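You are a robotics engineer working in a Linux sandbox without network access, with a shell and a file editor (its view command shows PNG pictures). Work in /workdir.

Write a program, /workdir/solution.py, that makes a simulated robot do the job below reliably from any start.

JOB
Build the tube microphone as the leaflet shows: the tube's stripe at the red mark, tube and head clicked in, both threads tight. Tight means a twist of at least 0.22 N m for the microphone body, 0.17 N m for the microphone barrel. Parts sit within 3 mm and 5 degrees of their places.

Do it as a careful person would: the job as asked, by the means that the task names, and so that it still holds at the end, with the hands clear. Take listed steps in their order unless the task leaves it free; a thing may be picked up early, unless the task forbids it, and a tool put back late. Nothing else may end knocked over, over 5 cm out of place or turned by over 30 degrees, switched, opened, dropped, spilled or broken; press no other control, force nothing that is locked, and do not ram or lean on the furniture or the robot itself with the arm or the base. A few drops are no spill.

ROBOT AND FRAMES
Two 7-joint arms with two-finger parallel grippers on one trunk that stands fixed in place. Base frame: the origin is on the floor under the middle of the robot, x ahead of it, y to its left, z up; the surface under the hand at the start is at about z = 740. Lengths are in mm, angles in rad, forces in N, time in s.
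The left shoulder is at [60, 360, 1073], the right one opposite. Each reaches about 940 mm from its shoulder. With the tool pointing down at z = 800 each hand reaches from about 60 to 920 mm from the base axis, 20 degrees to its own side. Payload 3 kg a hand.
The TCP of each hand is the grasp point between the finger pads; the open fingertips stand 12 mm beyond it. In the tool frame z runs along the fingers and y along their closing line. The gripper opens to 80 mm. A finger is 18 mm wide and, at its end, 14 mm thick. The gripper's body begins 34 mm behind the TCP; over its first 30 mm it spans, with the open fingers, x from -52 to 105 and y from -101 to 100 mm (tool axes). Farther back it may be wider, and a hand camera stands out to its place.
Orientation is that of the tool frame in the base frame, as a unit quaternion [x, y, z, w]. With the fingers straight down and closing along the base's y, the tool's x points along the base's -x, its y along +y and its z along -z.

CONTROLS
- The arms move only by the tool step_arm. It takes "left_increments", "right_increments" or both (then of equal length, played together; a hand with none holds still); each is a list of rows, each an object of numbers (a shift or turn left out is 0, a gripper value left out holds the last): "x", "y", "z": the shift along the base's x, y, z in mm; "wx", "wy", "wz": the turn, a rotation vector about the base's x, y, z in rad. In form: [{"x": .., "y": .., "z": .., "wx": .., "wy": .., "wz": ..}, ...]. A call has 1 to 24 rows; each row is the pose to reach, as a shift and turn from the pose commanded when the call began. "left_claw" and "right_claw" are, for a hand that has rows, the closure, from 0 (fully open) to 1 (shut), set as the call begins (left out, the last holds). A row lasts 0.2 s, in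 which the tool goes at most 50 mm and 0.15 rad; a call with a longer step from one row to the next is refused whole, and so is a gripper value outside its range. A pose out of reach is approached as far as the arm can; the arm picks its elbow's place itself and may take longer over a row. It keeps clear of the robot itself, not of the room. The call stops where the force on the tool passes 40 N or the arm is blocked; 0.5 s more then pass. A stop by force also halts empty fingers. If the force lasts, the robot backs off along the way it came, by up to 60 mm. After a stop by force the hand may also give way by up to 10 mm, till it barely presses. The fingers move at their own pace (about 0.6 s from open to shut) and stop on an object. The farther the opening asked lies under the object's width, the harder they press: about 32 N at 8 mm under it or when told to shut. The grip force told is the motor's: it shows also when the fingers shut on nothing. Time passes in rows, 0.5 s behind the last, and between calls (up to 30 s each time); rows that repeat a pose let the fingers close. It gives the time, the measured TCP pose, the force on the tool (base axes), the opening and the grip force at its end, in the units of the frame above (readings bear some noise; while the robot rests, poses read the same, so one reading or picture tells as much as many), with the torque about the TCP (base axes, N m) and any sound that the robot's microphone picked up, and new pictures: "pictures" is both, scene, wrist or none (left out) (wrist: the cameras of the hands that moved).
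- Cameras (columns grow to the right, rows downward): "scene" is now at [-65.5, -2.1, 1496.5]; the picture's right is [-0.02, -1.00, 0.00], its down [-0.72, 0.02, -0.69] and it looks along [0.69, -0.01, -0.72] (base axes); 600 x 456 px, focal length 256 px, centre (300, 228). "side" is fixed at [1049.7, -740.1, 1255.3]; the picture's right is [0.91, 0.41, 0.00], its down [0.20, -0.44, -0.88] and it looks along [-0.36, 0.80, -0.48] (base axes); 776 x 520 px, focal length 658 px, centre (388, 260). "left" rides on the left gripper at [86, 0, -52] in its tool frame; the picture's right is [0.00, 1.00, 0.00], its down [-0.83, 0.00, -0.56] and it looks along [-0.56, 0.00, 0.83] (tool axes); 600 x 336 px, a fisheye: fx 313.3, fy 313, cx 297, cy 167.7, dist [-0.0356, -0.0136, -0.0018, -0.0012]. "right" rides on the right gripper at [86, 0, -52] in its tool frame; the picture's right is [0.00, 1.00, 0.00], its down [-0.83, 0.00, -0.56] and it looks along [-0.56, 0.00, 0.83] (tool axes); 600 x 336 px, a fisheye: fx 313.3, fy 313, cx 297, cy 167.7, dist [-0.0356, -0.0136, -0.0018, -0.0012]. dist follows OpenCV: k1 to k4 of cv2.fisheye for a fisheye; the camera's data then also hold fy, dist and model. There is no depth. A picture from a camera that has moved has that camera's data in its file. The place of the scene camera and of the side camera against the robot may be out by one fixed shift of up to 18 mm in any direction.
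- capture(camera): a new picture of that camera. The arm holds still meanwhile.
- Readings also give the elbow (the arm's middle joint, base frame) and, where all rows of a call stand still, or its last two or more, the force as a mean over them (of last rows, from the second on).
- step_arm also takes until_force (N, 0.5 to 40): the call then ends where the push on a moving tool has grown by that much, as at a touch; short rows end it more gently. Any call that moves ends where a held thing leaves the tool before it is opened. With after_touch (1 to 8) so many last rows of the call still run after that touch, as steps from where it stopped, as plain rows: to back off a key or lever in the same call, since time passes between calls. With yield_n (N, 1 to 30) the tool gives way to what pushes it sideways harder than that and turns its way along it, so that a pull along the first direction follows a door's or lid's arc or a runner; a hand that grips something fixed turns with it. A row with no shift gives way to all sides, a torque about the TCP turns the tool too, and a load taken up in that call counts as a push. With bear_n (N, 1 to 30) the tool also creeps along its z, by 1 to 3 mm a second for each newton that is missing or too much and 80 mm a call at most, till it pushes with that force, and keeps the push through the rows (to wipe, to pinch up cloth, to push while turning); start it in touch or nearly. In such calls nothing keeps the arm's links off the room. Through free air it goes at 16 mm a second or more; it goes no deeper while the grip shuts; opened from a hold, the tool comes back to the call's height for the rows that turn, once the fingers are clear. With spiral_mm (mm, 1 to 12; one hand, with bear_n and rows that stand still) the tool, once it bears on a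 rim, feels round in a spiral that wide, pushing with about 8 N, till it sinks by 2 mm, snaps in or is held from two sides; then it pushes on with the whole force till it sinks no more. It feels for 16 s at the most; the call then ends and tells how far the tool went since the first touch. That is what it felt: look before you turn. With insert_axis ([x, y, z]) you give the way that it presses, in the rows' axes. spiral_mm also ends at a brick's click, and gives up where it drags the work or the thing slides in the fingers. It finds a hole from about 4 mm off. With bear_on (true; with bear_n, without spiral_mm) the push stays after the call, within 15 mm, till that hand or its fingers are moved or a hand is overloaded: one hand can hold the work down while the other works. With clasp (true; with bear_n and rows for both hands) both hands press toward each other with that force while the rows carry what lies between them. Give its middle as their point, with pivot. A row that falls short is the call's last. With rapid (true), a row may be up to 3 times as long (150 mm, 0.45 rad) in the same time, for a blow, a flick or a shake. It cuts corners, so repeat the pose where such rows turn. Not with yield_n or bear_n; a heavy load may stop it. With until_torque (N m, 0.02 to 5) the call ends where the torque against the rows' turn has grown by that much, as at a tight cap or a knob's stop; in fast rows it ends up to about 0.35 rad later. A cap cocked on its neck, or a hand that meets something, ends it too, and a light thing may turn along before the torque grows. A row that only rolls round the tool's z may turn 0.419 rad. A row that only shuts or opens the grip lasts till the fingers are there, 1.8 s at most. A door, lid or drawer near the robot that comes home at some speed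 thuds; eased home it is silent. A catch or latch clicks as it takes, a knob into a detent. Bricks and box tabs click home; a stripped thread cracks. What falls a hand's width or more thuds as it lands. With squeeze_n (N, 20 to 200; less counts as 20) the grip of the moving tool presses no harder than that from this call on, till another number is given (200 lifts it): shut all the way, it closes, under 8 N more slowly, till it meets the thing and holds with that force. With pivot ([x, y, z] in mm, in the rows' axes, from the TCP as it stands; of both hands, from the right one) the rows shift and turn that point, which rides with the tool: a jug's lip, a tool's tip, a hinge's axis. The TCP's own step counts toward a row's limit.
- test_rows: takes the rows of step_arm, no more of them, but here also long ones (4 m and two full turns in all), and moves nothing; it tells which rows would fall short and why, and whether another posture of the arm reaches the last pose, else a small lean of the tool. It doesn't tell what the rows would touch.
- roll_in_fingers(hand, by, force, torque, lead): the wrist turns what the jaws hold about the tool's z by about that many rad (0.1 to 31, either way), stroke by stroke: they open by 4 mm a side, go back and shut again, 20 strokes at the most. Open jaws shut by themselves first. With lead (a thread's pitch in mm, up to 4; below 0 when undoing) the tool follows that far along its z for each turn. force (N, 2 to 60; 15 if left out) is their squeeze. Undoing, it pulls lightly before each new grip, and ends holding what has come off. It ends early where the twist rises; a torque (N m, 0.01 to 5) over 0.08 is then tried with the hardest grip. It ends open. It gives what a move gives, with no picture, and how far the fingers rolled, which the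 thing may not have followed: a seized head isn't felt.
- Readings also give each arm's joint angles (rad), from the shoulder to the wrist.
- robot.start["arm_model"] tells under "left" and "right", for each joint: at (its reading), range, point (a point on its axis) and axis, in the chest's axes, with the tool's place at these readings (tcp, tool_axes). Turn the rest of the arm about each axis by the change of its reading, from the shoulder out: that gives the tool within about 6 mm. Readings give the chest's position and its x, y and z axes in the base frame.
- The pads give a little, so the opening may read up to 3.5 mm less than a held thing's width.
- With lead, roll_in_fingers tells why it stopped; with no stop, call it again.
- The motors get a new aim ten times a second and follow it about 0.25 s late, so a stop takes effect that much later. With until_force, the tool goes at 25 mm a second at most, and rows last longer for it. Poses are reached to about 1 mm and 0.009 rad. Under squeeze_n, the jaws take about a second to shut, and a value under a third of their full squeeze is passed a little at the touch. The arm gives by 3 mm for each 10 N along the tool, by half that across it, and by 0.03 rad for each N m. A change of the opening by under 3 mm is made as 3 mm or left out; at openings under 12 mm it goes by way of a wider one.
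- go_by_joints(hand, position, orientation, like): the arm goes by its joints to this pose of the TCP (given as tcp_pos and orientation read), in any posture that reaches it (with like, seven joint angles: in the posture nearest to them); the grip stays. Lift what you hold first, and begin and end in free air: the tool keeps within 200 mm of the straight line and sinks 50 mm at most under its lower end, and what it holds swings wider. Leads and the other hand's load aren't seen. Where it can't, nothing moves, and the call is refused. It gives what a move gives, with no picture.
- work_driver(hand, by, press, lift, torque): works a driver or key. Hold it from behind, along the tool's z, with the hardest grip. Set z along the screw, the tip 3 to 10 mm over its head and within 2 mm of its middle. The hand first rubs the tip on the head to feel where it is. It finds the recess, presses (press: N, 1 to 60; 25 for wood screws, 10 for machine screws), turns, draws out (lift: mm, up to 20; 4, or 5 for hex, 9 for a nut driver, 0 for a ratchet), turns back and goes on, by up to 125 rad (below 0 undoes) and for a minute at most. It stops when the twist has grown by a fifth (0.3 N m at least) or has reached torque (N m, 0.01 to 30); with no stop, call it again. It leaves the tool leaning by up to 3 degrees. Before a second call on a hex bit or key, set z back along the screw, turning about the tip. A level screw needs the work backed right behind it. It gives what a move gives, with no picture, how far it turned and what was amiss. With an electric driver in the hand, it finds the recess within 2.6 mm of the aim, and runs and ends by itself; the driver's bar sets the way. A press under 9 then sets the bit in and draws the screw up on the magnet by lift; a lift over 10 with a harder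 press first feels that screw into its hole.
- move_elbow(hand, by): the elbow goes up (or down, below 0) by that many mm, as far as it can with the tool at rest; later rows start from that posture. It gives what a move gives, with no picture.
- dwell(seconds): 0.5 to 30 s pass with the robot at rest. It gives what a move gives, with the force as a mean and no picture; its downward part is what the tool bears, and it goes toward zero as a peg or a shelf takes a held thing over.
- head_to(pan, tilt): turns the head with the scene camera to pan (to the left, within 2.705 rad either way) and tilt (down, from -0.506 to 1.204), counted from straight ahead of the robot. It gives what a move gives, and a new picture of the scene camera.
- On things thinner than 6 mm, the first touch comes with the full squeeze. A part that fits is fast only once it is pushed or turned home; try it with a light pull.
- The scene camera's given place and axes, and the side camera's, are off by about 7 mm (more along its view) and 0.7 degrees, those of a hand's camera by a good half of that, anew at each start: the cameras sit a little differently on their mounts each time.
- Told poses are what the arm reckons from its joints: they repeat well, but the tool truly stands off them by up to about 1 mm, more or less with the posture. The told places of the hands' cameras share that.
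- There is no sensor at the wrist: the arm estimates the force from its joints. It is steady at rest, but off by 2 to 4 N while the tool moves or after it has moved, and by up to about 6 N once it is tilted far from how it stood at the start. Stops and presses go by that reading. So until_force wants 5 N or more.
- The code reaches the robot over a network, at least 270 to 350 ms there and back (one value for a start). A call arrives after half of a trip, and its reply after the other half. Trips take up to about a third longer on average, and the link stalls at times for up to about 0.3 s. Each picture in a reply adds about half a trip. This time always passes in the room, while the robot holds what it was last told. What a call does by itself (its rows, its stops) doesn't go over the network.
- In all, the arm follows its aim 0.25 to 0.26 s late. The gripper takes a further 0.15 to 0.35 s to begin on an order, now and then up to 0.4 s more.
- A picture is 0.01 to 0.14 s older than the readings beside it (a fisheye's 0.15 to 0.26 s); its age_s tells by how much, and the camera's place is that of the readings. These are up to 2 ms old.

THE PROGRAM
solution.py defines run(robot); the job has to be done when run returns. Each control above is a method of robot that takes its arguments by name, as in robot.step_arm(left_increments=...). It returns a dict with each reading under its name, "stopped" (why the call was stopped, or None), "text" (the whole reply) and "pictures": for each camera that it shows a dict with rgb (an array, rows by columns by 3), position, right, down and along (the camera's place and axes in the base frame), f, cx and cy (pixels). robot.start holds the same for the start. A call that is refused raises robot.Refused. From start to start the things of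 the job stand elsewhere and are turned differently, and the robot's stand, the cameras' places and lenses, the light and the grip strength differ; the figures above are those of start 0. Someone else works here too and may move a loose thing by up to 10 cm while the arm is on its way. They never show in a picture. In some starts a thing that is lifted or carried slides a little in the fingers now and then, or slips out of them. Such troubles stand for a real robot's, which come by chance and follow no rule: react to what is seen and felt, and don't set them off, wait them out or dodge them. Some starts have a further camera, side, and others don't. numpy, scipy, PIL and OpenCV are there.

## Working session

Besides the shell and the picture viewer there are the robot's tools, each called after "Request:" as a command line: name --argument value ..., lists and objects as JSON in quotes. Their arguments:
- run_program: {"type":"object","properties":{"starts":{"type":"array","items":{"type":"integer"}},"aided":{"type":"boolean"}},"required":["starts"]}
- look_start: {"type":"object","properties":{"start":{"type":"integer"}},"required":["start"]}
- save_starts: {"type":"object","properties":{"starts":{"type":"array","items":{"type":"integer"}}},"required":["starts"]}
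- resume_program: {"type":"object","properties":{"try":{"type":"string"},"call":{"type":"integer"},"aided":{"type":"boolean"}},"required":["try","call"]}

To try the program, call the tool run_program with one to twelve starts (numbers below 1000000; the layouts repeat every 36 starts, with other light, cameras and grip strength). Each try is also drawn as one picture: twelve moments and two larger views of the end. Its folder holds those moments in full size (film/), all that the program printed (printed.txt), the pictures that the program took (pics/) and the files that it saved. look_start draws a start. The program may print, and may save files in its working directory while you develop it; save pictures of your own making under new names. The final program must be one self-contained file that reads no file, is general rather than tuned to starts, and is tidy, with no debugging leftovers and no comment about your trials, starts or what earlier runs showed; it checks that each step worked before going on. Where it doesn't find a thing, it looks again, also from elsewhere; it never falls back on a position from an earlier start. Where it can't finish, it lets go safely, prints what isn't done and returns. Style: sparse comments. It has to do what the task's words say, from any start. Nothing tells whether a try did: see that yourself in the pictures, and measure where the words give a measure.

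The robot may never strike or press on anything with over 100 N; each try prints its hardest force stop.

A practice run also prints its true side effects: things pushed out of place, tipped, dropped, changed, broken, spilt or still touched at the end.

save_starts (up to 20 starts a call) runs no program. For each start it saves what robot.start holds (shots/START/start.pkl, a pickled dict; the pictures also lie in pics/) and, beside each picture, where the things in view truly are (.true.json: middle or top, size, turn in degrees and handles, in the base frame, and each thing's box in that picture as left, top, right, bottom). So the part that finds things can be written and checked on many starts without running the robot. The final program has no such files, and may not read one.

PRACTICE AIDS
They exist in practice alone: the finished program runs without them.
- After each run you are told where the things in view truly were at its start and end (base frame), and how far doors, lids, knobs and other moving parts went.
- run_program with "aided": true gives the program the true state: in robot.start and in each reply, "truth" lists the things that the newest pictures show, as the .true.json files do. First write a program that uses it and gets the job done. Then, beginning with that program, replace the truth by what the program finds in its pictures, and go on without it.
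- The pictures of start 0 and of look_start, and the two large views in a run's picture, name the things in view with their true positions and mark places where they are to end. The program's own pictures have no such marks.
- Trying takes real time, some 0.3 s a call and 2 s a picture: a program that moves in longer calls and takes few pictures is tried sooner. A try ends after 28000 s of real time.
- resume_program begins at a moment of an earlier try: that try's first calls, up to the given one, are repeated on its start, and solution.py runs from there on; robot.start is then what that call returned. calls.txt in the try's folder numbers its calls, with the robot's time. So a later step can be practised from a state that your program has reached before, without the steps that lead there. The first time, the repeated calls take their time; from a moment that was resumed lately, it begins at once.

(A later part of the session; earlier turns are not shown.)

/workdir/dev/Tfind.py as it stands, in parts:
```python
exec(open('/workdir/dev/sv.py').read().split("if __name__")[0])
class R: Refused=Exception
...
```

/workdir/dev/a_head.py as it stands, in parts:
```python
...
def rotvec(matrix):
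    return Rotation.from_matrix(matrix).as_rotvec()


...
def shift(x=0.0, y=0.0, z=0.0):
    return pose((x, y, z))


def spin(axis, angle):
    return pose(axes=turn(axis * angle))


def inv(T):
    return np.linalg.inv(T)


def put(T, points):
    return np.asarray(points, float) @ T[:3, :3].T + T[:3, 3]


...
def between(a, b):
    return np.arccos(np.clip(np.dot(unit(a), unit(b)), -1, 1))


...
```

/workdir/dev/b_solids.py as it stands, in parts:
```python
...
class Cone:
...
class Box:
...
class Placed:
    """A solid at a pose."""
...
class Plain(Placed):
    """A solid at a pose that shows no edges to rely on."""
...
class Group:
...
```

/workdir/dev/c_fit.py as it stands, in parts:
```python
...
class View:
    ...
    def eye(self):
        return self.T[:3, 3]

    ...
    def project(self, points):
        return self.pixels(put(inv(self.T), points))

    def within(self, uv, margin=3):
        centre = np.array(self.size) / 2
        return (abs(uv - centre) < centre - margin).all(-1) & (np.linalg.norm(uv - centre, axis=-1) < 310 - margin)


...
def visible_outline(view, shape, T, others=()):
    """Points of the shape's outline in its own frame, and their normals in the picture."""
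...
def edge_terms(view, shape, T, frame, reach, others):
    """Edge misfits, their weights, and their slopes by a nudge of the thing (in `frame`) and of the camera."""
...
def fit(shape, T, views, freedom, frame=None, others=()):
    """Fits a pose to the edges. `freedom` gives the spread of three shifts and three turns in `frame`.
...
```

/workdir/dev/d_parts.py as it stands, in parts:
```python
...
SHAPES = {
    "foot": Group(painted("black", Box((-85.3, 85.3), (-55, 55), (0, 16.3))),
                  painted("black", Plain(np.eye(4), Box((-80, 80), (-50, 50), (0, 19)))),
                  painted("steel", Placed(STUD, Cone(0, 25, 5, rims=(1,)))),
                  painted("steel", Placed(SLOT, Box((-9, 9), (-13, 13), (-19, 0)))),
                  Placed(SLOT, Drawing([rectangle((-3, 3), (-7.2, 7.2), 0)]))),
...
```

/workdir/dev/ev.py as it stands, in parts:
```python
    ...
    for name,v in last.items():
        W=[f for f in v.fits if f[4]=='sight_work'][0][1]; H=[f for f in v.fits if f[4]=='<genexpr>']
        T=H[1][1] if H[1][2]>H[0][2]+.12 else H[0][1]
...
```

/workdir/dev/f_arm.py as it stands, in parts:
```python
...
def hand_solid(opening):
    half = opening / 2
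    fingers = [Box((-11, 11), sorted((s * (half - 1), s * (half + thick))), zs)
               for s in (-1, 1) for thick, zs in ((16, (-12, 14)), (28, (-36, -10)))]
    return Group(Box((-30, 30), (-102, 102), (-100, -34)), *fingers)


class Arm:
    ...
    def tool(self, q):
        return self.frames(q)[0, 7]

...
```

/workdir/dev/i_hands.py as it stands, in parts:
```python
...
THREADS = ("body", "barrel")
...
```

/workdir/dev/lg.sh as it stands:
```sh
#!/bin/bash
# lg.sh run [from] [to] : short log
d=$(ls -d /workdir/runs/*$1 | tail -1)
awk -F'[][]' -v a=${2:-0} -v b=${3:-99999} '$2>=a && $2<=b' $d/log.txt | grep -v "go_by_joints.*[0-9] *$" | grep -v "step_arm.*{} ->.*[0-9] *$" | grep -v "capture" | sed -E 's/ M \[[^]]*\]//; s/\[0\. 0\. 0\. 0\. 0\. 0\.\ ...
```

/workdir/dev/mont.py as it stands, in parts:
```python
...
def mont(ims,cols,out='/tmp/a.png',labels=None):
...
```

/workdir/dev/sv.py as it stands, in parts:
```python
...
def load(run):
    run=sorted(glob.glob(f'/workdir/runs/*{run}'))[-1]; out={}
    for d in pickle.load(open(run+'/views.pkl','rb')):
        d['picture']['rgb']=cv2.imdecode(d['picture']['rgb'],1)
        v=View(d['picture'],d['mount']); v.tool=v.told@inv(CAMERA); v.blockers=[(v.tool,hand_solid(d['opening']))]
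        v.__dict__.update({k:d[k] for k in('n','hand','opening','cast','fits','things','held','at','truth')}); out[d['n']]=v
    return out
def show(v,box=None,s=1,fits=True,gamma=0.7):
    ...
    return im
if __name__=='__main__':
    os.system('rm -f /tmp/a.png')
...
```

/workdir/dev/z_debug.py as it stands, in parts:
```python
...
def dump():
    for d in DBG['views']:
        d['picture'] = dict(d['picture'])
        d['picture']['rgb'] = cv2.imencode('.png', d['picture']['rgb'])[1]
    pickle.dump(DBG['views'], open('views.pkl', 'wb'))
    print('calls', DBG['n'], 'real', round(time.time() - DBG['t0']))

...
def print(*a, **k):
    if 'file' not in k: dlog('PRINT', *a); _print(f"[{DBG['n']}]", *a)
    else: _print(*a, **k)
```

```bash
cd /workdir/dev; cat > Tload.py <<'E'
exec(open('sv.py').read().split("if __name__")[0])
import time
out=[]
def counts(shape,T,v):
    misfit,weight,*_=edge_terms(v,shape,T,T,2,())
    return int(((abs(misfit)<1)*(weight>0.1)).sum()),len(misfit)
for run in sys.argv[2:]:
    V=load(run)
    for n,v in V.items():
        kinds={f[4] for f in v.fits}
        if not v.held or not kinds & {'<genexpr>','watch'}: continue
        if 'watch' in kinds and n%3 and '148' not in run: continue
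        holder=next(iter(v.held)); name,grip=v.held[holder]; tool=v.at[holder]
        own=holder==v.hand
        if not own: v.blockers.append((tool,hand_solid(25)))
        free=(3,.2,3,1e-4,1e-4,1e-4) if own else (2,2,2,1e-4,.03,1e-4)
        T,share=fit(SHAPES[name],tool@grip,[v],free,tool)
        alts=[fit(SHAPES[name],tool@spin(Y,a)@grip,[v],(4,.3 if own else 2,4,1e-4,.08,1e-4),tool)[0] for a in np.arange(-1.2,1.21,.2)]
        tl=lambda R: np.degrees(rotvec((inv(tool)@R@inv(grip))[:3,:3])[1])
        out.append((run[-3:],n,name,'own' if own else 'watch','end' if grip[2,2]<-.7 else 'side',[(tl(R),*counts(SHAPES[name],R,v),np.linalg.norm((inv(tool)@R@inv(grip))[:3,3])) for R in [T]+alts]))
pickle.dump(out,open(sys.argv[1],'wb'))
E
(OMP_NUM_THREADS=1 python3 Tload.py /tmp/l1.pkl 022_start144 022_start145 022_start147 022_start148 &  OMP_NUM_THREADS=1 python3 Tload.py /tmp/l2.pkl 022_start150 022_start151 022_start152; wait)
cat > /tmp/an.py <<'E'
import pickle,numpy as np,collections
D=collections.defaultdict(list)
for r in pickle.load(open('/tmp/l1.pkl','rb'))+pickle.load(open('/tmp/l2.pkl','rb')):
    a=np.array(r[5]); N=a[:,2].max()
    sc=(a[:,1]-0.5*(a[:,2]-a[:,1]))/max(a[0,2],np.median(a[:,2]))
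    far=np.flatnonzero(abs(a[:,0])>8); k=far[sc[far].argmax()]; near=np.flatnonzero(abs(a[:,0])<=8); j=near[sc[near].argmax()]
    g=sc[k]-sc[j]
    D[r[2:5]].append((a[0,2],sc[j],g))
    if g>0.0 or (r[0]=='148' and r[2]=='tube' and r[1]<215): print(*r[:5],'base',a[0].round(1),'near',a[j].round(1),'far',a[k].round(1),f'{sc[j]:.2f} gain {g:.2f}')
for k,v in sorted(D.items()): v=np.array(v); print(k,len(v),'n',np.median(v[:,0]),'score',np.percentile(v[:,1],[0,10,50,100]).round(2),'gain',np.percentile(v[:,2],[0,50,90,100]).round(2))
E
python3 /tmp/an.py
```

```text
144 226 tube own side base [ 0.  53.  91.   2.7] near [  4.1  68.  102.    0.9] far [ 42.9  85.  130.    2.9] 0.46 gain 0.10
144 464 shield own end base [  0.   87.  227.    1.5] near [  2.7 121.  222.    2.5] far [-16.7 104.  143.    8.9] 0.31 gain 0.06
145 297 tube watch side base [ 0.2 30.  55.   2.3] near [ 0.2 30.  55.   2.3] far [24.9 50.  51.   2.7] 0.28 gain 0.51
145 360 ring own end base [  0.   83.  189.    1.6] near [ -2.1  94.  189.    3.7] far [ 29.2 132.  175.   11.2] 0.25 gain 0.34
145 557 head own side base [ 0.  43.  65.   1.2] near [ 0.  43.  65.   1.2] far [ 26.8  67.  128.    3.2] 0.44 gain 0.06
147 198 tube own side base [ 0.  59.  86.   0.9] near [-3.8 67.  94.   1.2] far [11.3 71.  91.   1.6] 0.55 gain 0.08
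148 133 tube own side base [ -0.   64.  183.    8.7] near [ -0.   64.  183.    8.7] far [ 27.8 105.  153.    6.4] 0.02 gain 0.42
148 138 tube watch side base [ 0.1 24.  50.   1.9] near [-7.5 38.  56.   3.9] far [32.1 37.  37.   1.9] 0.52 gain 0.14
148 140 tube watch side base [ 1.1 35.  58.   2. ] near [ 6.9 35.  56.   2.2] far [24.8 53.  54.   3.6] 0.41 gain 0.47
148 148 tube watch end base [  0.4  46.  135.    3.3] near [ -4.   62.  135.    6.3] far [ 27.6  73.  135.   10.1] 0.19 gain 0.12
148 150 tube watch end base [  1.6  52.  144.    2.7] near [  5.   59.  137.    2.6] far [-19.9  73.  136.   13.5] 0.14 gain 0.15
148 152 tube watch end base [  0.2  58.  134.    1.8] near [  0.2  58.  134.    1.8] far [-14.9  65.  142.    8.6] 0.15 gain 0.05
148 154 tube watch end base [  0.4  56.  124.    1.2] near [ -0.   63.  122.    3.2] far [ 17.2  67.  121.    6.3] 0.27 gain 0.05
148 179 tube own end base [ -0.   50.  110.    2.6] near [-6.5 53.  99.   5.2] far [-26.4  83.   96.    8.4] 0.27 gain 0.42
148 184 tube watch end base [  0.2  49.  139.    2.6] near [ -4.4  53.  139.    5.3] far [-22.4  99.  140.   14.6] 0.07 gain 0.49
148 186 tube watch end base [ -2.5  66.  142.    5. ] near [ -2.5  66.  142.    5. ] far [ 50.4  64.  126.   10.1] 0.20 gain 0.04
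148 188 tube watch end base [1.00e-01 4.60e+01 1.36e+02 2.50e+00] near [ -0.3  55.  134.    4.6] far [-15.3  70.  141.    8.7] 0.11 gain 0.14
148 190 tube watch end base [ -0.5  48.  126.    1.9] near [  6.   50.  125.    4.7] far [-45.3  72.  136.    6.2] 0.10 gain 0.22
148 192 tube watch end base [ -0.5  55.  136.    3. ] near [ -0.5  55.  136.    3. ] far [-18.   66.  142.    8.5] 0.11 gain 0.10
148 194 tube watch end base [  1.   57.  141.    2.6] near [  1.   57.  141.    2.6] far [-18.3  90.  141.   12.1] 0.11 gain 0.35
148 196 tube watch end base [  0.2  41.  141.    3. ] near [ -5.7  49.  139.    6.3] far [-19.4  79.  141.   14. ] 0.03 gain 0.31
148 198 tube watch end base [  1.1  51.  141.    4.4] near [  7.7  59.  141.    2.7] far [-19.8  80.  141.   11.8] 0.13 gain 0.22
148 200 tube watch end base [  1.4  66.  132.    3.9] near [  1.4  66.  132.    3.9] far [-32.   80.  120.   13.1] 0.25 gain 0.20
148 209 tube own end base [  0.   45.  107.    0.6] near [ -4.8  60.  108.    5.1] far [-35.6  65.   87.   10.4] 0.33 gain 0.17
148 211 tube own end base [  0.   46.  107.    0.2] near [  0.3  46.  106.    0.5] far [-33.3  64.   97.    8.1] 0.15 gain 0.29
148 213 tube own end base [  0.   40.  106.    0.5] near [  0.3  46.  107.    0.8] far [ -8.   58.  103.    3.4] 0.15 gain 0.19
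148 266 tube watch side base [-1.2 41.  50.   1.7] near [-1.2 41.  50.   1.7] far [23.9 47.  48.   3.7] 0.56 gain 0.15
148 327 ring own end base [ -0.   83.  176.    2.3] near [ -2.5  87.  172.    5.4] far [ -9.5  99.  175.   10.3] 0.25 gain 0.09
148 331 ring own end base [ -0.   68.  174.    1.6] near [ -5.1  93.  173.    7.4] far [-10.5 105.  174.    8.7] 0.30 gain 0.10
150 187 tube own end base [ -0.   69.  113.    0.2] near [ -2.5  70.  112.    2.9] far [-46.1  54.   61.    1.3] 0.43 gain 0.01
152 175 tube own side base [ 0.  56.  87.   1.5] near [ 0.6 58.  87.   1.3] far [20.1 57.  79.   1.1] 0.42 gain 0.02
152 390 ring own end base [ -0.   87.  202.    0.9] near [ -0.8  94.  201.    2.3] far [-31.5 105.  223.    8.7] 0.20 gain 0.03
152 392 ring own end base [ -0.   77.  201.    0.8] near [ -1.3  90.  201.    2.8] far [ 40.5  97.  181.    7.6] 0.17 gain 0.10
('barrel', 'own', 'end') 21 n 241.0 score [0.64 0.66 0.73 0.83] gain [-0.91 -0.81 -0.73 -0.72]
('barrel', 'own', 'side') 7 n 336.0 score [0.37 0.38 0.42 0.49] gain [-0.41 -0.19 -0.14 -0.12]
('barrel', 'watch', 'end') 2 n 466.5 score [0.56 0.57 0.62 0.68] gain [-0.79 -0.69 -0.61 -0.59]
('barrel', 'watch', 'side') 7 n 265.0 score [0.43 0.45 0.5  0.53] gain [-0.65 -0.49 -0.41 -0.39]
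('body', 'own', 'end') 21 n 253.0 score [0.82 0.85 0.89 0.96] gain [-0.9  -0.8  -0.75 -0.71]
('head', 'own', 'end') 21 n 218.0 score [0.45 0.51 0.73 0.88] gain [-0.58 -0.43 -0.28 -0.19]
('head', 'own', 'side') 10 n 67.0 score [0.38 0.44 0.63 0.79] gain [-0.62 -0.23 -0.04  0.06]
('head', 'watch', 'end') 4 n 178.5 score [0.46 0.5  0.6  0.67] gain [-0.53 -0.41 -0.36 -0.36]
('head', 'watch', 'side') 5 n 210.0 score [0.58 0.6  0.65 0.7 ] gain [-0.23 -0.19 -0.16 -0.16]
('ring', 'own', 'end') 21 n 183.0 score [0.17 0.23 0.29 0.41] gain [-0.33 -0.12  0.1   0.34]
('shield', 'own', 'end') 55 n 196.0 score [0.23 0.35 0.44 0.66] gain [-0.46 -0.21 -0.12  0.06]
('shield', 'own', 'side') 1 n 217.0 score [0.27 0.27 0.27 0.27] gain [-0.19 -0.19 -0.19 -0.19]
('shield', 'watch', 'end') 1 n 421.0 score [0.64 0.64 0.64 0.64] gain [-0.57 -0.57 -0.57 -0.57]
('tube', 'own', 'end') 36 n 107.5 score [0.15 0.38 0.69 0.77] gain [-0.45 -0.29  0.09  0.42]
('tube', 'own', 'side') 8 n 89.0 score [0.02 0.3  0.5  0.67] gain [-0.17 -0.02  0.2   0.42]
('tube', 'watch', 'end') 52 n 141.0 score [0.03 0.12 0.63 0.83] gain [-0.7  -0.44  0.2   0.49]
('tube', 'watch', 'side') 7 n 50.0 score [0.28 0.36 0.56 0.74] gain [-0.14  0.14  0.48  0.51]
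('washer', 'own', 'end') 21 n 131.0 score [0.38 0.44 0.6  0.76] gain [-0.48 -0.25 -0.08 -0.04]
```

```bash
cd /workdir/dev; cat > /tmp/v.py <<'E'
exec(open('/workdir/dev/sv.py').read().split("if __name__")[0])
ims=[]
for run,n,box in (('022_start148',331,(200,60,400,260)),('022_start150',185,(200,60,400,260)),('022_start144',466,(150,30,450,330)),):
    v=load(run)[n]; name,grip=v.held[v.hand]
    T,s=fit(SHAPES[name],v.tool@grip,[v],(3,.2,3,1e-4,1e-4,1e-4),v.tool)
    v.fits=[(name,T,s,v.project(put(T,visible_outline(v,SHAPES[name],T)[0])),'x')]
    sc=600/(box[2]-box[0])
    ims+= [show(v,box,sc,False),show(v,box,sc)]
mont(ims,2)
E
python3 /tmp/v.py
```

```text
(no output)
```

View /tmp/a.png

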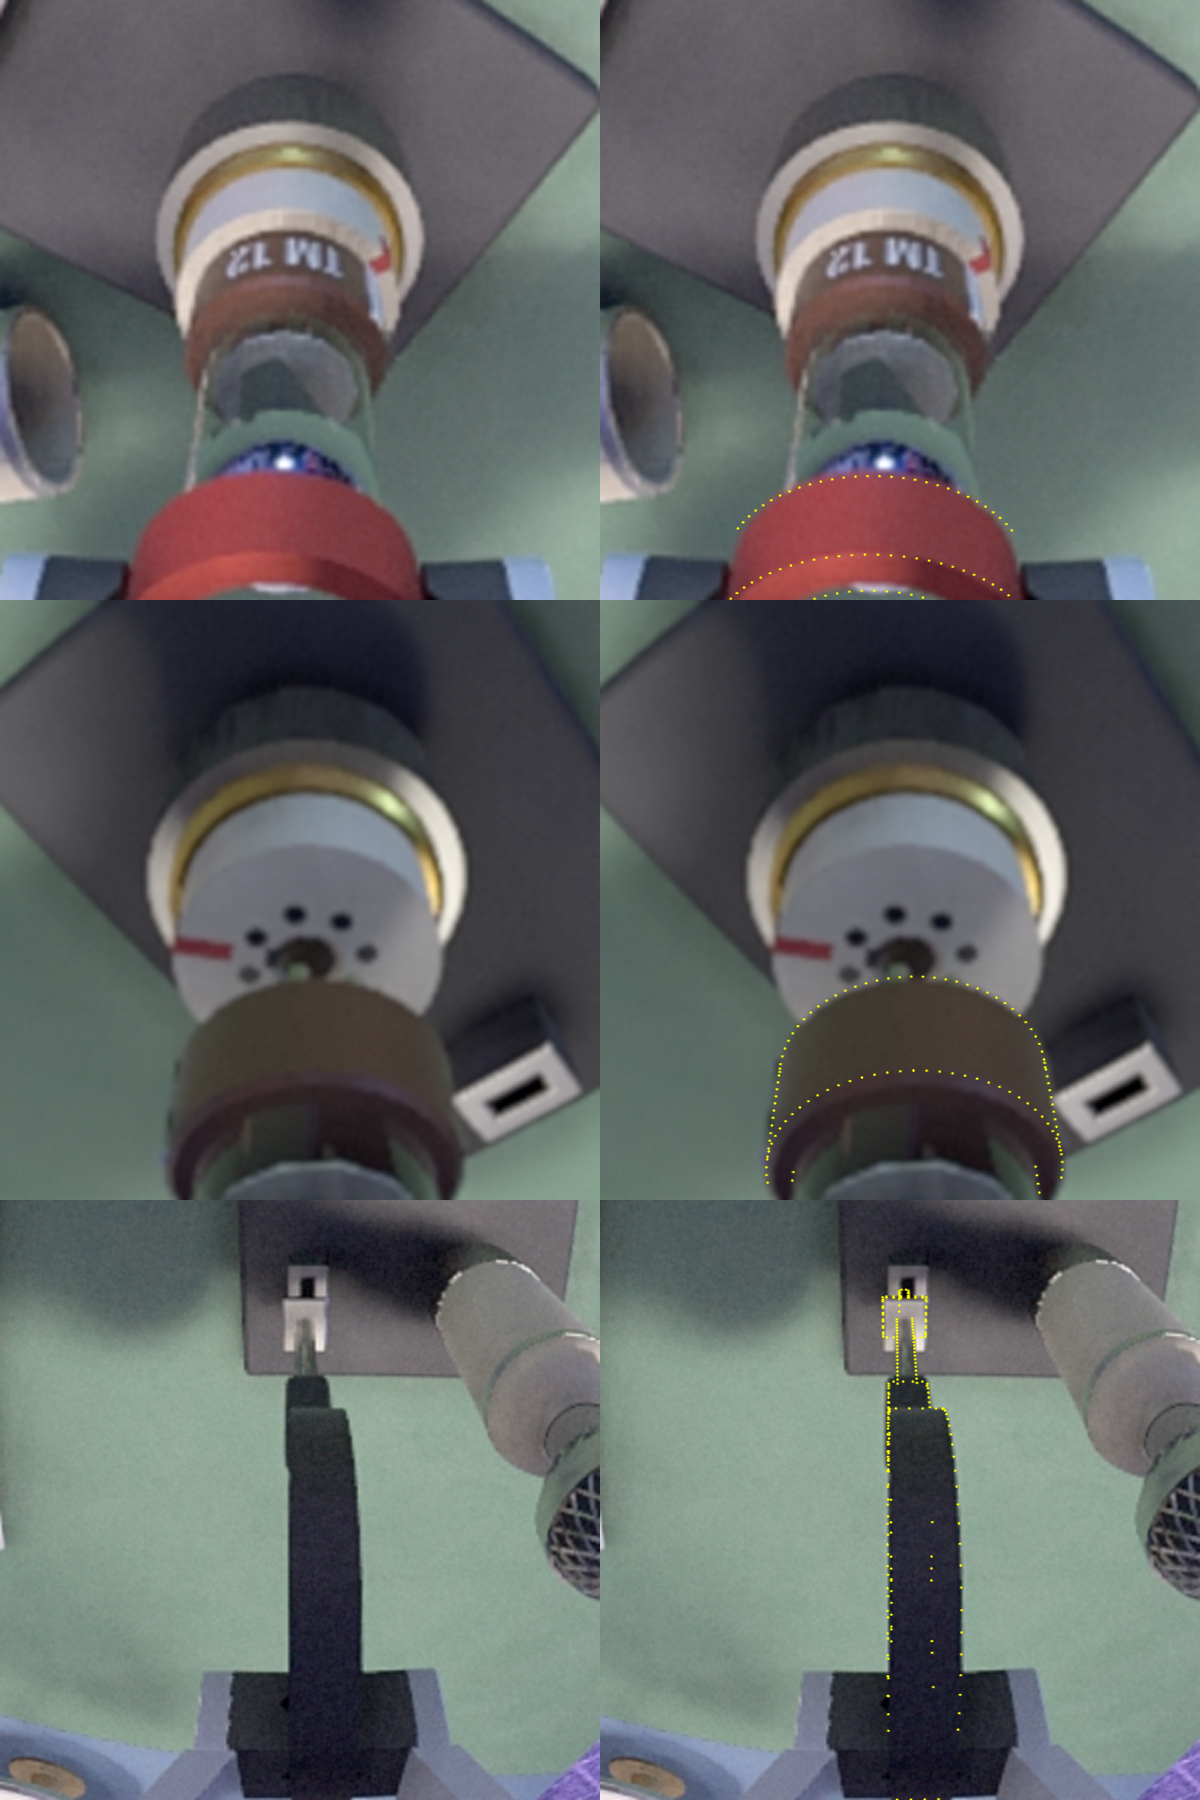

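```bash
cd /workdir/dev; cat > /tmp/v.py <<'E'
exec(open('/workdir/dev/sv.py').read().split("if __name__")[0])
ims=[]
for run in ('022_start144','022_start151'):
    V=load(run); c=0
    for n,v in V.items():
        f=[f for f in v.fits if f[0]=='shield']
        if f and (run[-1]=='4' or n<370): print(run,n,f[0][4],round(f[0][2],2),v.hand,list(v.held),v.project(put(f[0][1],[0,0,18])).round(),round(np.linalg.norm(v.eye-put(f[0][1],[0,0,18]))))
E
python3 /tmp/v.py
```

```text
022_start144 452 sight 0.77 left [] [301.  65.] 340
022_start144 455 sight 0.67 left [] [301.  77.] 303
022_start144 464 <genexpr> 0.39 left ['left'] [302.  91.] 265
022_start144 466 <genexpr> 0.54 left ['left'] [302.  88.] 266
022_start144 468 <genexpr> 0.56 left ['left'] [302.  88.] 266
022_start144 474 stands_at 0.71 left [] [301.  69.] 323
```

```bash
cd /workdir/dev; cat > /tmp/v.py <<'E'
exec(open('/workdir/dev/sv.py').read().split("if __name__")[0])
ims=[]
for run in ('022_start145','022_start147','022_start148','022_start150','022_start152','022_start151'):
    V=load(run); c=0
    for n,v in V.items():
        f=[f for f in v.fits if f[0]=='shield' and f[4]=='watch']
        if f and c<2:
            c+=1; uv=v.project(put(f[0][1],[0,0,18])).round().astype(int); print(run,n,f[0][4],round(f[0][2],2),v.hand,list(v.held),uv,round(np.linalg.norm(v.eye-put(f[0][1],[0,0,18]))))
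            ims+=[show(v,None,1,False),show(v,None,1)]
mont(ims[:8],2)
E
python3 /tmp/v.py
```

```text
022_start151 504 watch 0.77 right ['left'] [306 -11] 141
022_start151 506 watch 0.62 right ['left'] [284 -19] 110
```

View /tmp/a.png

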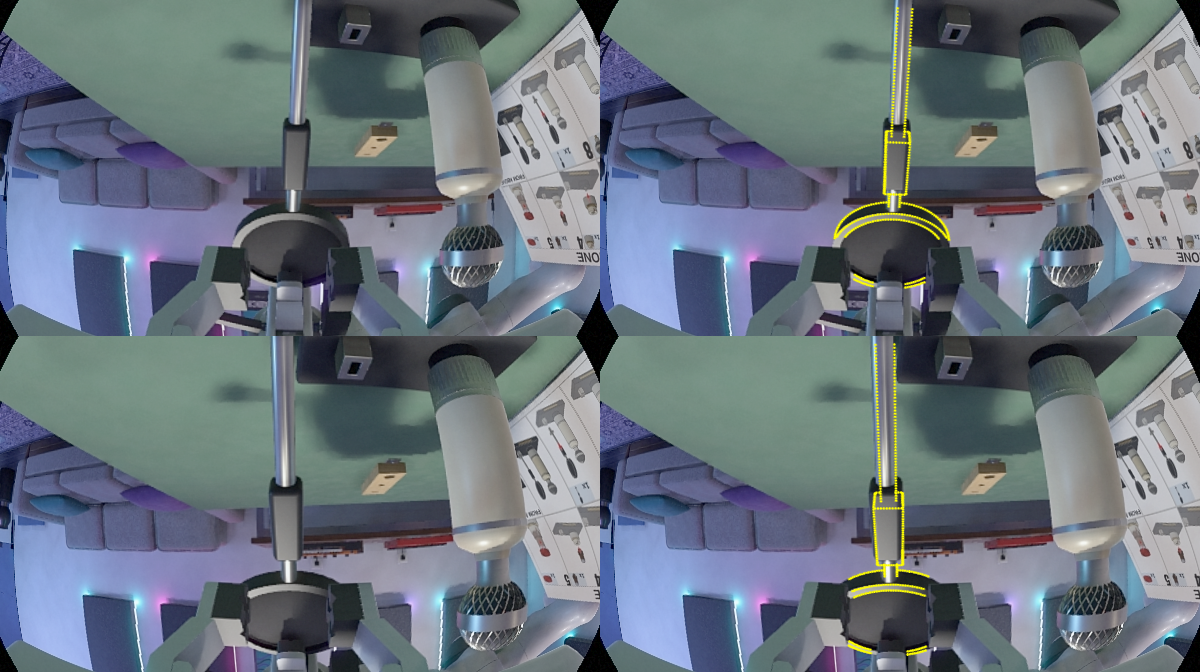

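```bash
cd /workdir/dev; cat > /tmp/v.py <<'E'
exec(open('/workdir/dev/sv.py').read().split("if __name__")[0])
ims=[]
for run in ('022_start144','022_start150','022_start152'):
    V=load(run); got=[]
    for n,v in V.items():
        f=[f for f in v.fits if f[0]=='shield' and f[4] in('sight','stands_at')]
        if f: got.append((v,f[0][1]))
    for v,T in got[1:2]+got[-1:]:
        u=v.project(put(T,[0,0,18])).round().astype(int); b=(u[0]-25,max(u[1]-25,0),u[0]+25,max(u[1]-25,0)+50)
        ims+=[show(v,b,6,False),show(v,b,6)]
    for n,v in list(V.items())[:8]:
        T=got[0][1]; u=v.project(put(T,[0,0,18])).round().astype(int)
        if v.within(u,26) and np.linalg.norm(v.eye-T[:3,3])<470:
            v.fits=[('s',T,1,v.project(put(T,visible_outline(v,SHAPES['shield'],T)[0])),'x')]
            b=(u[0]-25,max(u[1]-25,0),u[0]+25,max(u[1]-25,0)+50); ims+=[show(v,b,6,False),show(v,b,6)]
mont(ims[:24],4)
E
python3 /tmp/v.py
```

```text
(no output)
```

View /tmp/a.png

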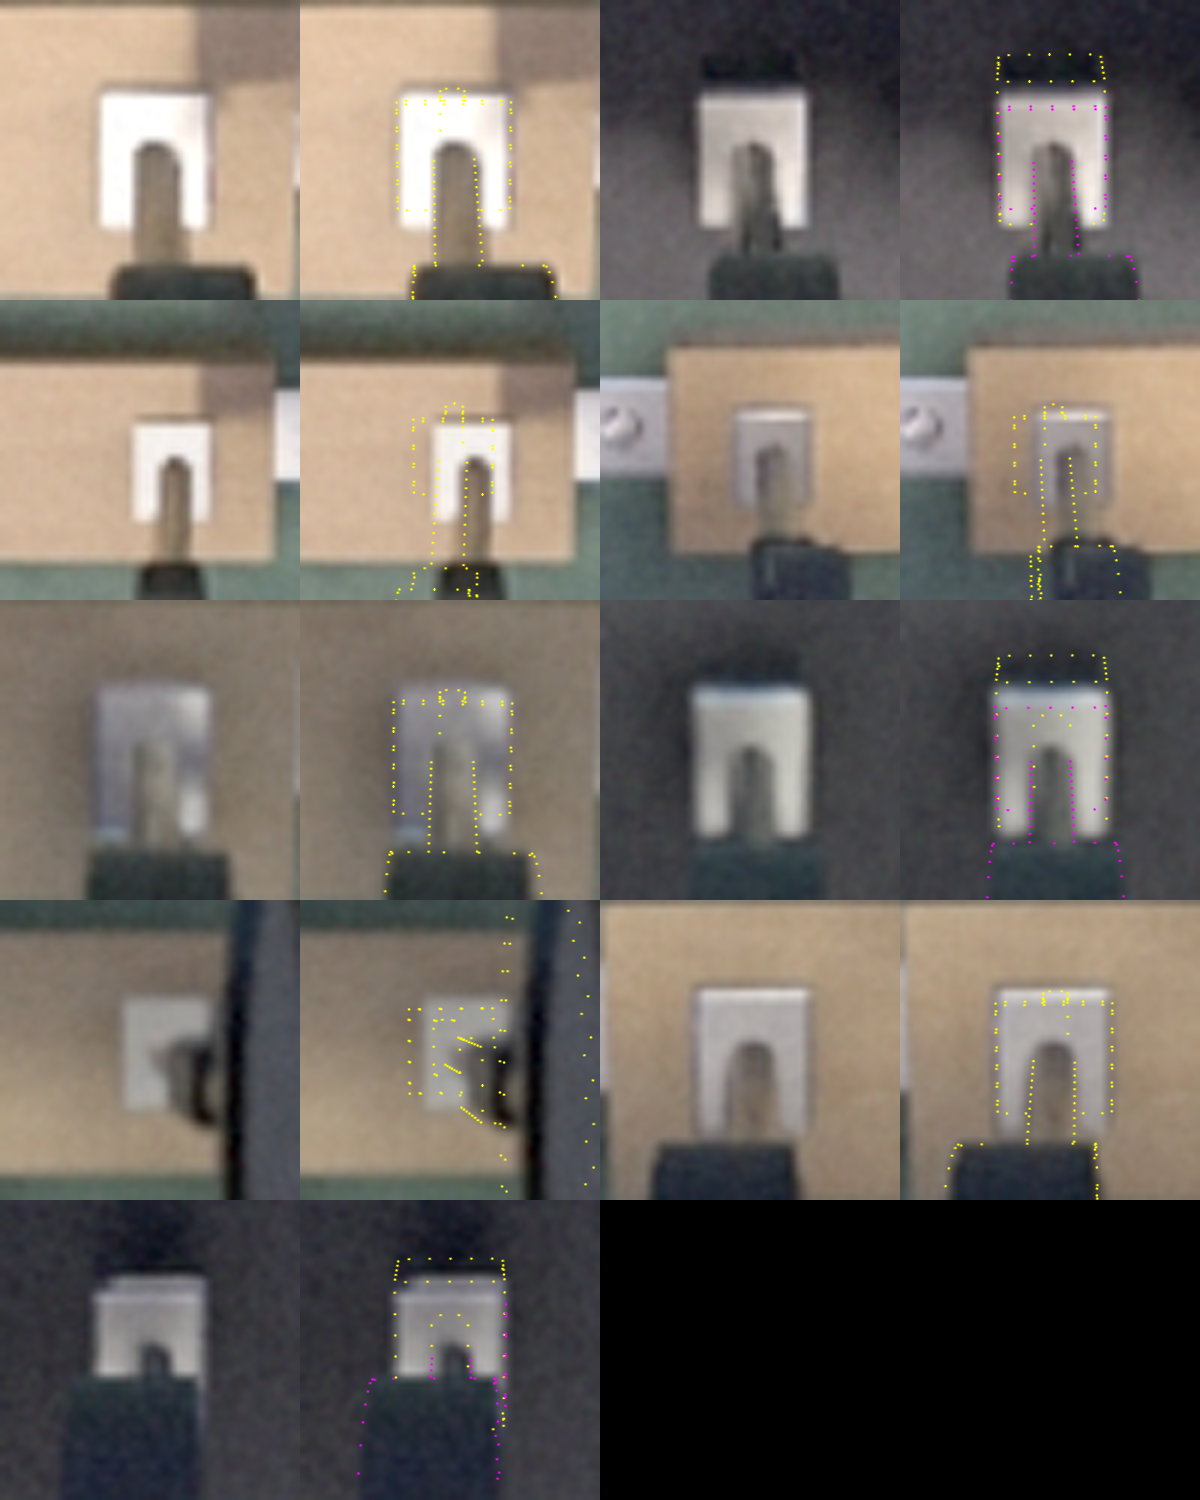

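```bash
cd /workdir/dev; cat > /tmp/v.py <<'E'
exec(open('/workdir/dev/sv.py').read().split("if __name__")[0])
data=[]
for run in ('022_start144','022_start145','022_start147','022_start148','022_start150','022_start152','022_start151'):
    V=load(run); c={}
    for n,v in V.items():
        f=[f for f in v.fits if f[0]=='shield']
        if not f: continue
        k=f[0][4]; c[k]=c.get(k,0)+1
        if c[k]>2 or (k=='<genexpr>' and c[k]>1): continue
        T=f[0][1]
        if k=='sight': T=T.copy(); T[2,3]=742
        if k=='stands_at': T=T.copy(); T[2,3]=761
        data.append((v,T,k))
def model(p):
    cx,cy,cz,bl,bh,bw,R,hw,st=p
    return Group(Placed(shift(z=180) @ spin(Y, np.pi / 2), Group(Cone(-hw, hw, R, bore=35), Cone(-1, 1, 35, rims=()))),
       Box((-bw, bw), (-bw, bw), (bl, bh)), Cone(cz, 140, st, rims=()), Box((-cx, cx), (-cy, cy), (18, cz)), Plain(np.eye(4),Box((-2, 2), (-6, 6), (0, 18))))
def score(p,show=False):
    S=model(p); tot=[]
    for v,T,k in data:
        R,s=fit(S,T,[v],(2,2,2 if k in('watch','<genexpr>') else .1,.003,.003,.01))
        m,w,*_=edge_terms(v,S,R,R,2,())
        tot.append((np.exp(-(m/.7)**2)*(w>.1)).mean())
        if show: print(v.n,k,round(s,2),(inv(T)@R)[:3,3].round(1))
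    return np.mean(tot)
p=np.array([9,11.5,21,88,125,6,39.7,5.2,3.2]); print(len(data),score([9,9,20,92,125,6,39.7,5.2,3.2]))
best=score(p); print(best)
for rnd in range(2):
  for i,st in enumerate([.5,.6,1,2,2,.4,.4,.3,.3]):
    for sg in (1,-1):
        ok=False
        while True:
            q=p.copy(); q[i]+=sg*st/(1+rnd); s=score(q)
            if s>best: best,p,ok=s,q,True
            else: break
        if ok: break
  print(p,best,flush=True)
score(p,True)
E
time python3 /tmp/v.py
```

```text
29 0.47267333557796526
0.4989997175967045
[  9.   11.5  20.   88.  125.    6.   39.7   4.9   3.5] 0.6032317015521689
[  9.    11.2   19.5   83.   122.     6.4   40.1    4.9    3.65] 0.6356085995955131
452 sight 0.87 [ 0.   0.6 -0. ]
455 sight 0.84 [-0.3  0.8 -0. ]
464 <genexpr> 0.71 [0.1 0.7 0.8]
474 stands_at 0.75 [-0.  -0.4 -0. ]
591 sight 0.8 [ 0.1  0.7 -0. ]
594 sight 0.85 [ 0.   0.5 -0. ]
603 <genexpr> 0.82 [0.1 2.  1.5]
614 stands_at 0.84 [-0.   0.7 -0. ]
395 sight 0.75 [ 0.   0.9 -0. ]
398 sight 0.84 [ 0.   0.3 -0. ]
408 <genexpr> 0.76 [0.2 0.7 1.1]
418 stands_at 0.78 [-0.2  0.4 -0. ]
460 sight 0.76 [ 0.2  1.2 -0. ]
463 sight 0.84 [-0.   0.3 -0. ]
473 <genexpr> 0.84 [-0.2  1.3  0. ]
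483 stands_at 0.86 [ 0.2  1.  -0. ]
338 sight 0.62 [-0.1 -0.5 -0. ]
341 sight 0.8 [ 0.  0. -0.]
352 <genexpr> 0.71 [-0.   1.   0.9]
417 stands_at 0.86 [ 0.  2. -0.]
534 sight 0.73 [ 0.1 -0.4  0. ]
537 sight 0.8 [-0.2 -0.2  0. ]
550 <genexpr> 0.76 [ 0.2 -1.5  1.7]
571 stands_at 0.82 [ 0.   0.7 -0. ]
381 sight 0.8 [ 0.1  1.1 -0. ]
384 sight 0.86 [-0.   0.3  0. ]
394 <genexpr> 0.81 [-0.2  0.9  1.6]
504 watch 0.74 [ 0.8 -0.7  1.1]
506 watch 0.76 [-0.1 -0.5  0.3]
real	3m6.013s
user	5m46.981s
sys	0m0.650s
```

```bash
cd /workdir/dev; cat > /tmp/v.py <<'E'
exec(open('/workdir/dev/sv.py').read().split("if __name__")[0])
for run in ('022_start144','022_start145','022_start147','022_start148','022_start150','022_start152','022_start151'):
    V=load(run); last=None
    for n,v in V.items():
        f=[f for f in v.fits if f[4]=='stands_at' and f[0] in THREADS]
        if f: print(run,n,f[0][0],'tilt before',np.degrees(between(last.tool[:3,2],-Z)).round(1),'after',np.degrees(between(v.tool[:3,2],-Z)).round(1))
        last=v
E
python3 /tmp/v.py; grep -h "tighten" ../runs/022_start1*/log.txt | cut -c1-200; grep -hE "passed 40|over 40|the force on the tool (passed|was)|backed" ../runs/022_start1*/log.txt | cut -c1-330 | head -20; W=260 ./lg.sh 022_start145 160 223 | grep -v fit
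```

```text
022_start144 204 body tilt before 0.0 after 0.7
022_start144 369 barrel tilt before 0.5 after 0.5
022_start145 247 body tilt before 32.7 after 0.3
022_start145 271 body tilt before 0.3 after 0.3
022_start145 537 barrel tilt before 0.5 after 1.7
022_start147 180 body tilt before 0.2 after 0.3
022_start147 336 barrel tilt before 0.3 after 0.4
022_start148 112 body tilt before 0.4 after 0.2
022_start148 398 barrel tilt before 0.3 after 1.5
022_start150 100 body tilt before 0.2 after 0.2
022_start150 281 barrel tilt before 0.3 after 1.1
022_start152 133 body tilt before 32.9 after 0.3
022_start152 156 body tilt before 0.0 after 0.1
022_start152 477 barrel tilt before 0.3 after 0.7
022_start151 96 body tilt before 0.3 after 0.2
022_start151 277 barrel tilt before 0.3 after 0.4
[202]    tighten right True [-0.02, 0.04, -0.05, -0.02, 0.0, 0.28, 0.5, 0.49]
[367]    tighten left True [0.03, 0.14, 0.11, 0.06, -0.03, 0.36, 0.33, 0.31, 0.31, 0.5, 0.76]
[209]    tighten left False [0.16, 0.15, 0.12, 0.11, 0.18, -0.14, 0.08, -0.07, 0.28, 0.14, 0.0, 0.46, 0.4, 0.04, 0.47, 0.36, 0.07, 0.02, 0.45, 0.12, 0.39, 0.4, 0.44, 0.03, 0.19, 0.29, 0.56, 0.3, 0.31,
[220]    tighten left True [0.22, 0.03, 0.1, 0.27, 0.21, 0.76, 0.64]
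[269]    tighten right True [-0.12, -0.11, -0.11, -0.13, -0.18, 0.51, 0.31]
[535]    tighten left True [0.19, 0.04, 0.12, 0.19, 0.01, 0.38, 0.45, 0.5, 0.41, 0.41, 1.13]
[178]    tighten right True [-0.15, 0.1, 0.04, 0.01, 0.06, 0.34, 0.55, 0.5]
[334]    tighten right True [0.02, -0.02, -0.07, -0.2, -0.17, 0.0, -0.01, 0.08, 0.14, 0.08, 0.23, 0.22, 0.18, 0.29, 0.55, 0.66]
[110]    tighten right True [0.16, 0.03, 0.02, -0.01, 0.05, 0.75, 0.78]
[396]    tighten left True [-0.09, -0.01, 0.11, 0.1, -0.01, 0.23, 0.25, 0.37, 0.59, 0.65]
[98]    tighten left True [0.14, 0.22, 0.1, 0.08, 0.17, 0.56, 0.55, 0.78, 0.81]
[279]    tighten right True [-0.02, 0.02, 0.0, -0.04, 0.04, 0.29, 0.22, 0.13, 0.25, 0.17, 0.46, 0.55]
[94]    tighten left True [0.16, 0.07, 0.09, 0.04, 0.04, 0.28, 0.37, 0.41, 0.08, -0.07, 0.54, 0.26, 0.65, 0.57]
[275]    tighten left True [0.0, -0.02, -0.05, -0.08, -0.1, 0.08, 0.15, 0.15, 0.25, 0.34, 0.46, 0.64]
[105]    tighten right True [0.13, 0.24, 0.23, 0.23, 0.15, 0.31, 0.18, 0.15, 0.3, 0.5, 0.45, 0.52, 0.17, 0.24, 0.45, 0.38, 0.52, 0.4, 0.63, 0.22, 0.39, 0.58, 0.74, 0.53, 0.61, 0.4, 0.54]
[154]    tighten right True [0.13, 0.09, 0.14, 0.13, 0.19, 0.63, 0.67]
[475]    tighten left True [-0.11, -0.06, -0.08, -0.06, -0.12, 0.24, 0.24, 0.28, 0.17, 0.24, 0.53]
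[446] t1046 step_arm left [  0.    0.  -19.4   0.    0.    0. ] {'until_force': 38} -> [707.8  -3.9 939.1] F [-5.8  1.3  4.2] M [-0.06  0.03  0.12] w 47.8 27.8  heard: snap  stopped in row 24 (left hand): the force on the tool passed its limit at 42 N (the readings are from after the stop); 
[388] t902 step_arm right [  0.    0.  -19.4   0.    0.    0. ] {'until_force': 38} -> [ 570.1 -119.1  940. ] F [-3.3  0.1  1.6] M [-0.23  0.13  0.1 ] w 49.0 45.7  heard: snap  stopped in row 16 (right hand): the force on the tool passed its limit at 42 N (the readings are from after the stop); 
[452] t999 step_arm right [  0.    0.  -19.4   0.    0.    0. ] {'until_force': 38} -> [704.6 -26.7 938.9] F [-1.5  0.2  2.1] M [-0.13  0.34  0.35] w 49.4 36.0  heard: snap  stopped in row 22 (right hand): the force on the tool passed its limit at 42 N (the readings are from after the stop); 
[375] t877 step_arm left [  0.    0.  -19.4   0.    0.    0. ] {'until_force': 38} -> [623.9 -38.2 939.4] F [-2.9  2.  -0.2] M [-0.12  0.15  0.11] w 48.2 28.5  heard: snap  stopped in row 24 (left hand): the force on the tool passed its limit at 42 N (the readings are from after the stop); 
[160] t388 roll_in_fingers left {'by': 15.71, 'force': 15, 'torque': 0.35, 'lead': 1.5} -> [711.7 -24.9 794.4] F [-0.9 -0.4 0.7] w 65.5 0.1 fingers rolled: 15.708 strokes: 7
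[161] t437 roll_in_fingers left {'by': 15.71, 'force': 15, 'torque': 0.35, 'lead': 1.5} -> [711.6 -26. 792.8] F [-0.9 -0.5 -0.9] w 65.9 0.0 fingers rolled: 9.146 strokes: 6 stopped: the twist at the wrist rose to the torque asked for
[168] t447 step_arm left {'left_claw': 1.0} -> [711.3 -25.3 792.7] F [ 0.7 -2.2 0. ] w 51.8 45.2 
[209] t497 step_arm left {'left_claw': 0.15} -> [711.4 -25.9 793.2] F [-0.4 1.3 0. ] w 68.1 0.2 
[209] tighten left False [0.16, 0.15, 0.12, 0.11, 0.18, -0.14, 0.08, -0.07, 0.28, 0.14, 0.0, 0.46, 0.4, 0.04, 0.47, 0.36, 0.07, 0.02, 0.45, 0.12, 0.39, 0.4, 0.44, 0.03, 0.19, 0.29, 0.56, 0.3, 0.31, 0.27, 0.17, 0.27, 0.29, 0.13, 0.2, 0.27, 0.05, 0.29, 0.08, 0.4
[210] t510 roll_in_fingers left {'by': 6.28, 'force': 15, 'torque': 0.35, 'lead': 1.5} -> [711.5 -24.8 792.2] F [-1.2 -0.5 1.8] w 65.9 0.0 fingers rolled: 0.017 strokes: 2 stopped: the twist at the wrist rose to the torque asked for
[217] t519 step_arm left {'left_claw': 1.0} -> [711.3 -24.8 792.2] F [-1. 1.3 2.8] w 51.8 45.1 
[220] t523 step_arm left {'left_claw': 0.15} -> [711.8 -24.6 792. ] F [-1.4 -0.4 -0.2] w 67.7 0.1 
[220] tighten left True [0.22, 0.03, 0.1, 0.27, 0.21, 0.76, 0.64]
[222] PRINT Trouble with the body: the foot isn't where it was.
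```

```bash
cd /workdir/dev; grep -E "^\[(15[5-9]|16[0-8]|209|21[0-7]|220)\] t" ../runs/022_start145/log.txt | cut -c1-230; echo; grep -E "^\[(7[0-9]|8[0-3]|105)\] t" ../runs/022_start152/log.txt | cut -c1-230; echo; for r in 144 147 148 150 151; do grep -A12 "roll_in_fingers" ../runs/022_start$r/log.txt | grep -E "claw': 1.0" | cut -c1-200; done
```

```text
[155] t317 capture left  {} -> [712.  -25.2 815.8] F [-0.7 -0.3 -0.7] M [-0.25 -0.09  0.11] w 51.8 44.7 
[156] t319 step_arm left [ 0.86  0.59 -7.54  0.    0.    0.  ] {} -> [713.1 -25.  809.3] F [-1.3 -0.8 -0.9] M [-0.18  0.07  0.18] w 51.8 44.7 
[157] t319 capture left  {} -> [713.1 -25.  809.3] F [-1.3 -0.8 -0.9] M [-0.18  0.07  0.18] w 51.8 44.7 
[158] t322 step_arm left [-0.38  0.24 -0.11  0.    0.    0.  ] {} -> [712.6 -24.6 808.4] F [-0.4 -1.2 -1.6] M [ 0.13 -0.03  0.19] w 51.8 44.9 
[159] t324 step_arm left [  0.   0. -18.   0.   0.   0.] {'until_force': 7} -> [711.9 -24.8 798.4] F [-5.4  2.6  1.1] M [-0.24 -0.09  0.13] w 51.8 45.9  stopped in row 5 (left hand): the force on the tool changed by as much as was
[160] t388 roll_in_fingers left  {'by': 15.71, 'force': 15, 'torque': 0.35, 'lead': 1.5} -> [711.7 -24.9 794.4] F [-0.9 -0.4  0.7] M [-0.2   0.    0.25] w 65.5 0.1 fingers rolled: 15.708 strokes: 7
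[161] t437 roll_in_fingers left  {'by': 15.71, 'force': 15, 'torque': 0.35, 'lead': 1.5} -> [711.6 -26.  792.8] F [-0.9 -0.5 -0.9] M [ 0.05 -0.09  0.16] w 65.9 0.0 fingers rolled: 9.146 strokes: 6 stopped: the twist at the wrist r
[162] t438 step_arm left [0. 0. 0. 0. 0. 0.] {} -> [711.6 -26.  792.7] F [-1.  -0.5 -0.9] M [ 0.05 -0.09  0.16] w 65.9 0.1 
[168] t447 step_arm left [0. 0. 0. 0. 0. 0.] {'left_claw': 1.0} -> [711.3 -25.3 792.7] F [ 0.7 -2.2  0. ] M [-0.12  1.36  0.04] w 51.8 45.2 
[209] t497 step_arm left [0. 0. 0. 0. 0. 0.] {'left_claw': 0.15} -> [711.4 -25.9 793.2] F [-0.4  1.3  0. ] M [-0.41 -0.01  0.1 ] w 68.1 0.2 
[210] t510 roll_in_fingers left  {'by': 6.28, 'force': 15, 'torque': 0.35, 'lead': 1.5} -> [711.5 -24.8 792.2] F [-1.2 -0.5  1.8] M [-0.18 -0.19  0.18] w 65.9 0.0 fingers rolled: 0.017 strokes: 2 stopped: the twist at the wrist ro
[211] t511 step_arm left [0. 0. 0. 0. 0. 0.] {} -> [711.5 -24.8 792.2] F [-1.1 -0.5  1.9] M [-0.19 -0.19  0.18] w 65.9 0.0 
[217] t519 step_arm left [0. 0. 0. 0. 0. 0.] {'left_claw': 1.0} -> [711.3 -24.8 792.2] F [-1.   1.3  2.8] M [0.36 0.48 0.36] w 51.8 45.1 
[220] t523 step_arm left [0. 0. 0. 0. 0. 0.] {'left_claw': 0.15} -> [711.8 -24.6 792. ] F [-1.4 -0.4 -0.2] M [-0.06 -0.15  0.1 ] w 67.7 0.1 

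[70] t145 capture right  {} -> [ 534.  -134.1  808.1] F [-1.8  1.2 -3.6] M [-0.01 -0.23 -0.02] w 51.4 33.2 
[71] t148 step_arm right [ 0.25 -0.94  0.17  0.    0.   -0.  ] {} -> [ 533.2 -134.7  808.4] F [-1.9  0.5 -3.6] M [-0.01 -0.22  0.01] w 51.4 33.3 
[72] t149 step_arm right [  0.   0. -18.   0.   0.   0.] {'until_force': 7} -> [ 533.6 -135.   802.9] F [-1.5  0.4 -3.5] M [ 0.1  -0.24 -0.03] w 51.4 33.1  stopped in row 4 (right hand): the force on the tool changed by as much as
[73] t167 step_arm right [0. 0. 0. 0. 0. 0.] {'bear_n': 10, 'spiral_mm': 3, 'insert_axis': [0, 0, -1]} -> [ 531.9 -138.9  798.7] F [ 4.6 -0.6  3.3] M [0.01 0.12 0.04] w 51.4 33.2  the right tool went since the first touch: [-2.0, 
[74] t220 roll_in_fingers right  {'by': 15.71, 'force': 15, 'torque': 0.35, 'lead': 1.5} -> [ 531.  -140.5  795.8] F [-1.7 -0.5 -1.8] M [-0.06 -0.12  0.1 ] w 65.5 0.1 fingers rolled: 15.708 strokes: 6
[75] t268 roll_in_fingers right  {'by': 15.71, 'force': 15, 'torque': 0.35, 'lead': 1.5} -> [ 530.5 -140.6  793.3] F [-0.6 -0.4 -1.4] M [-0.06  0.03  0.13] w 65.7 0.0 fingers rolled: 8.762 strokes: 5 stopped: the twist at the wris
[76] t270 step_arm right [ 0.    0.    0.    0.01 -0.    0.8 ] {} -> [ 530.5 -141.1  793.2] F [-1.2  0.2 -2.1] M [-0.13 -0.22  0.16] w 65.7 0.0 
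[82] t278 step_arm right [0. 0. 0. 0. 0. 0.] {'right_claw': 1.0} -> [ 531.  -140.8  793.7] F [-0.7 -0.7  0.2] M [-0.97 -0.11  0.07] w 51.4 33.0 
[105] t308 step_arm right [0. 0. 0. 0. 0. 0.] {'right_claw': 0.16} -> [ 529.6 -141.3  792.2] F [ 0.2  0.3 -0.2] M [-0.1  -0.16  0.05] w 67.0 0.0 

[198] t506 step_arm right [0. 0. 0. 0. 0. 0.] {'right_claw': 1.0} -> [707.6  -4.3 793.8] F [ 0.   0.4 -1.1] M [ 0.05 -0.51 -0.3 ] w 51.5 29.0 
[360] t896 step_arm left [0. 0. 0. 0. 0. 0.] {'left_claw': 1.0} -> [708.   -3.8 876.1] F [-0.4 -0.8  0.5] M [-0.02 -0.08  0.03] w 52.0 29.0 
[174] t462 step_arm right [0. 0. 0. 0. 0. 0.] {'right_claw': 1.0} -> [ 569.5 -119.1  795.8] F [ 0.5 -0.5 -1.4] M [0.43 0.48 0.23] w 51.6 44.8 
[322] t789 step_arm right [0. 0. 0. 0. 0. 0.] {'right_claw': 1.0} -> [ 568.4 -119.2  876.9] F [-1.6  0.3  0.1] M [-0.08 -0.07 -0.19] w 51.6 44.8 
[107] t321 step_arm right [0. 0. 0. 0. 0. 0.] {'right_claw': 1.0} -> [703.6 -27.5 796.4] F [ 1.4  1.2 -0.6] M [0.02 0.71 0.24] w 51.6 36.1 
[390] t891 step_arm left [0. 0. 0. 0. 0. 0.] {'left_claw': 1.0} -> [703.3 -26.1 875.6] F [-0.6  0.9 -0.7] M [-0.15 -0.15  0.  ] w 51.8 36.6 
[93] t292 step_arm left [0. 0. 0. 0. 0. 0.] {'left_claw': 1.0} -> [644.6  70.2 794.5] F [0.4 0.7 0.2] M [ 0.08 -0.43  0.34] w 51.2 35.8 
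[271] t675 step_arm right [0. 0. 0. 0. 0. 0.] {'right_claw': 1.0} -> [643.4  70.5 876.7] F [0.  2.3 2.2] M [-0.3   0.03  0.05] w 51.6 36.2 
[84] t274 step_arm left [0. 0. 0. 0. 0. 0.] {'left_claw': 1.0} -> [623.3 -38.8 793. ] F [ 0.4  1.  -0.8] M [-0.2  -0.51  0.16] w 51.8 29.1 
[267] t684 step_arm left [0. 0. 0. 0. 0. 0.] {'left_claw': 1.0} -> [623.2 -37.9 876.4] F [ 0.8  1.1 -1.5] M [-0.19  0.   -0.1 ] w 52.1 28.6 
```

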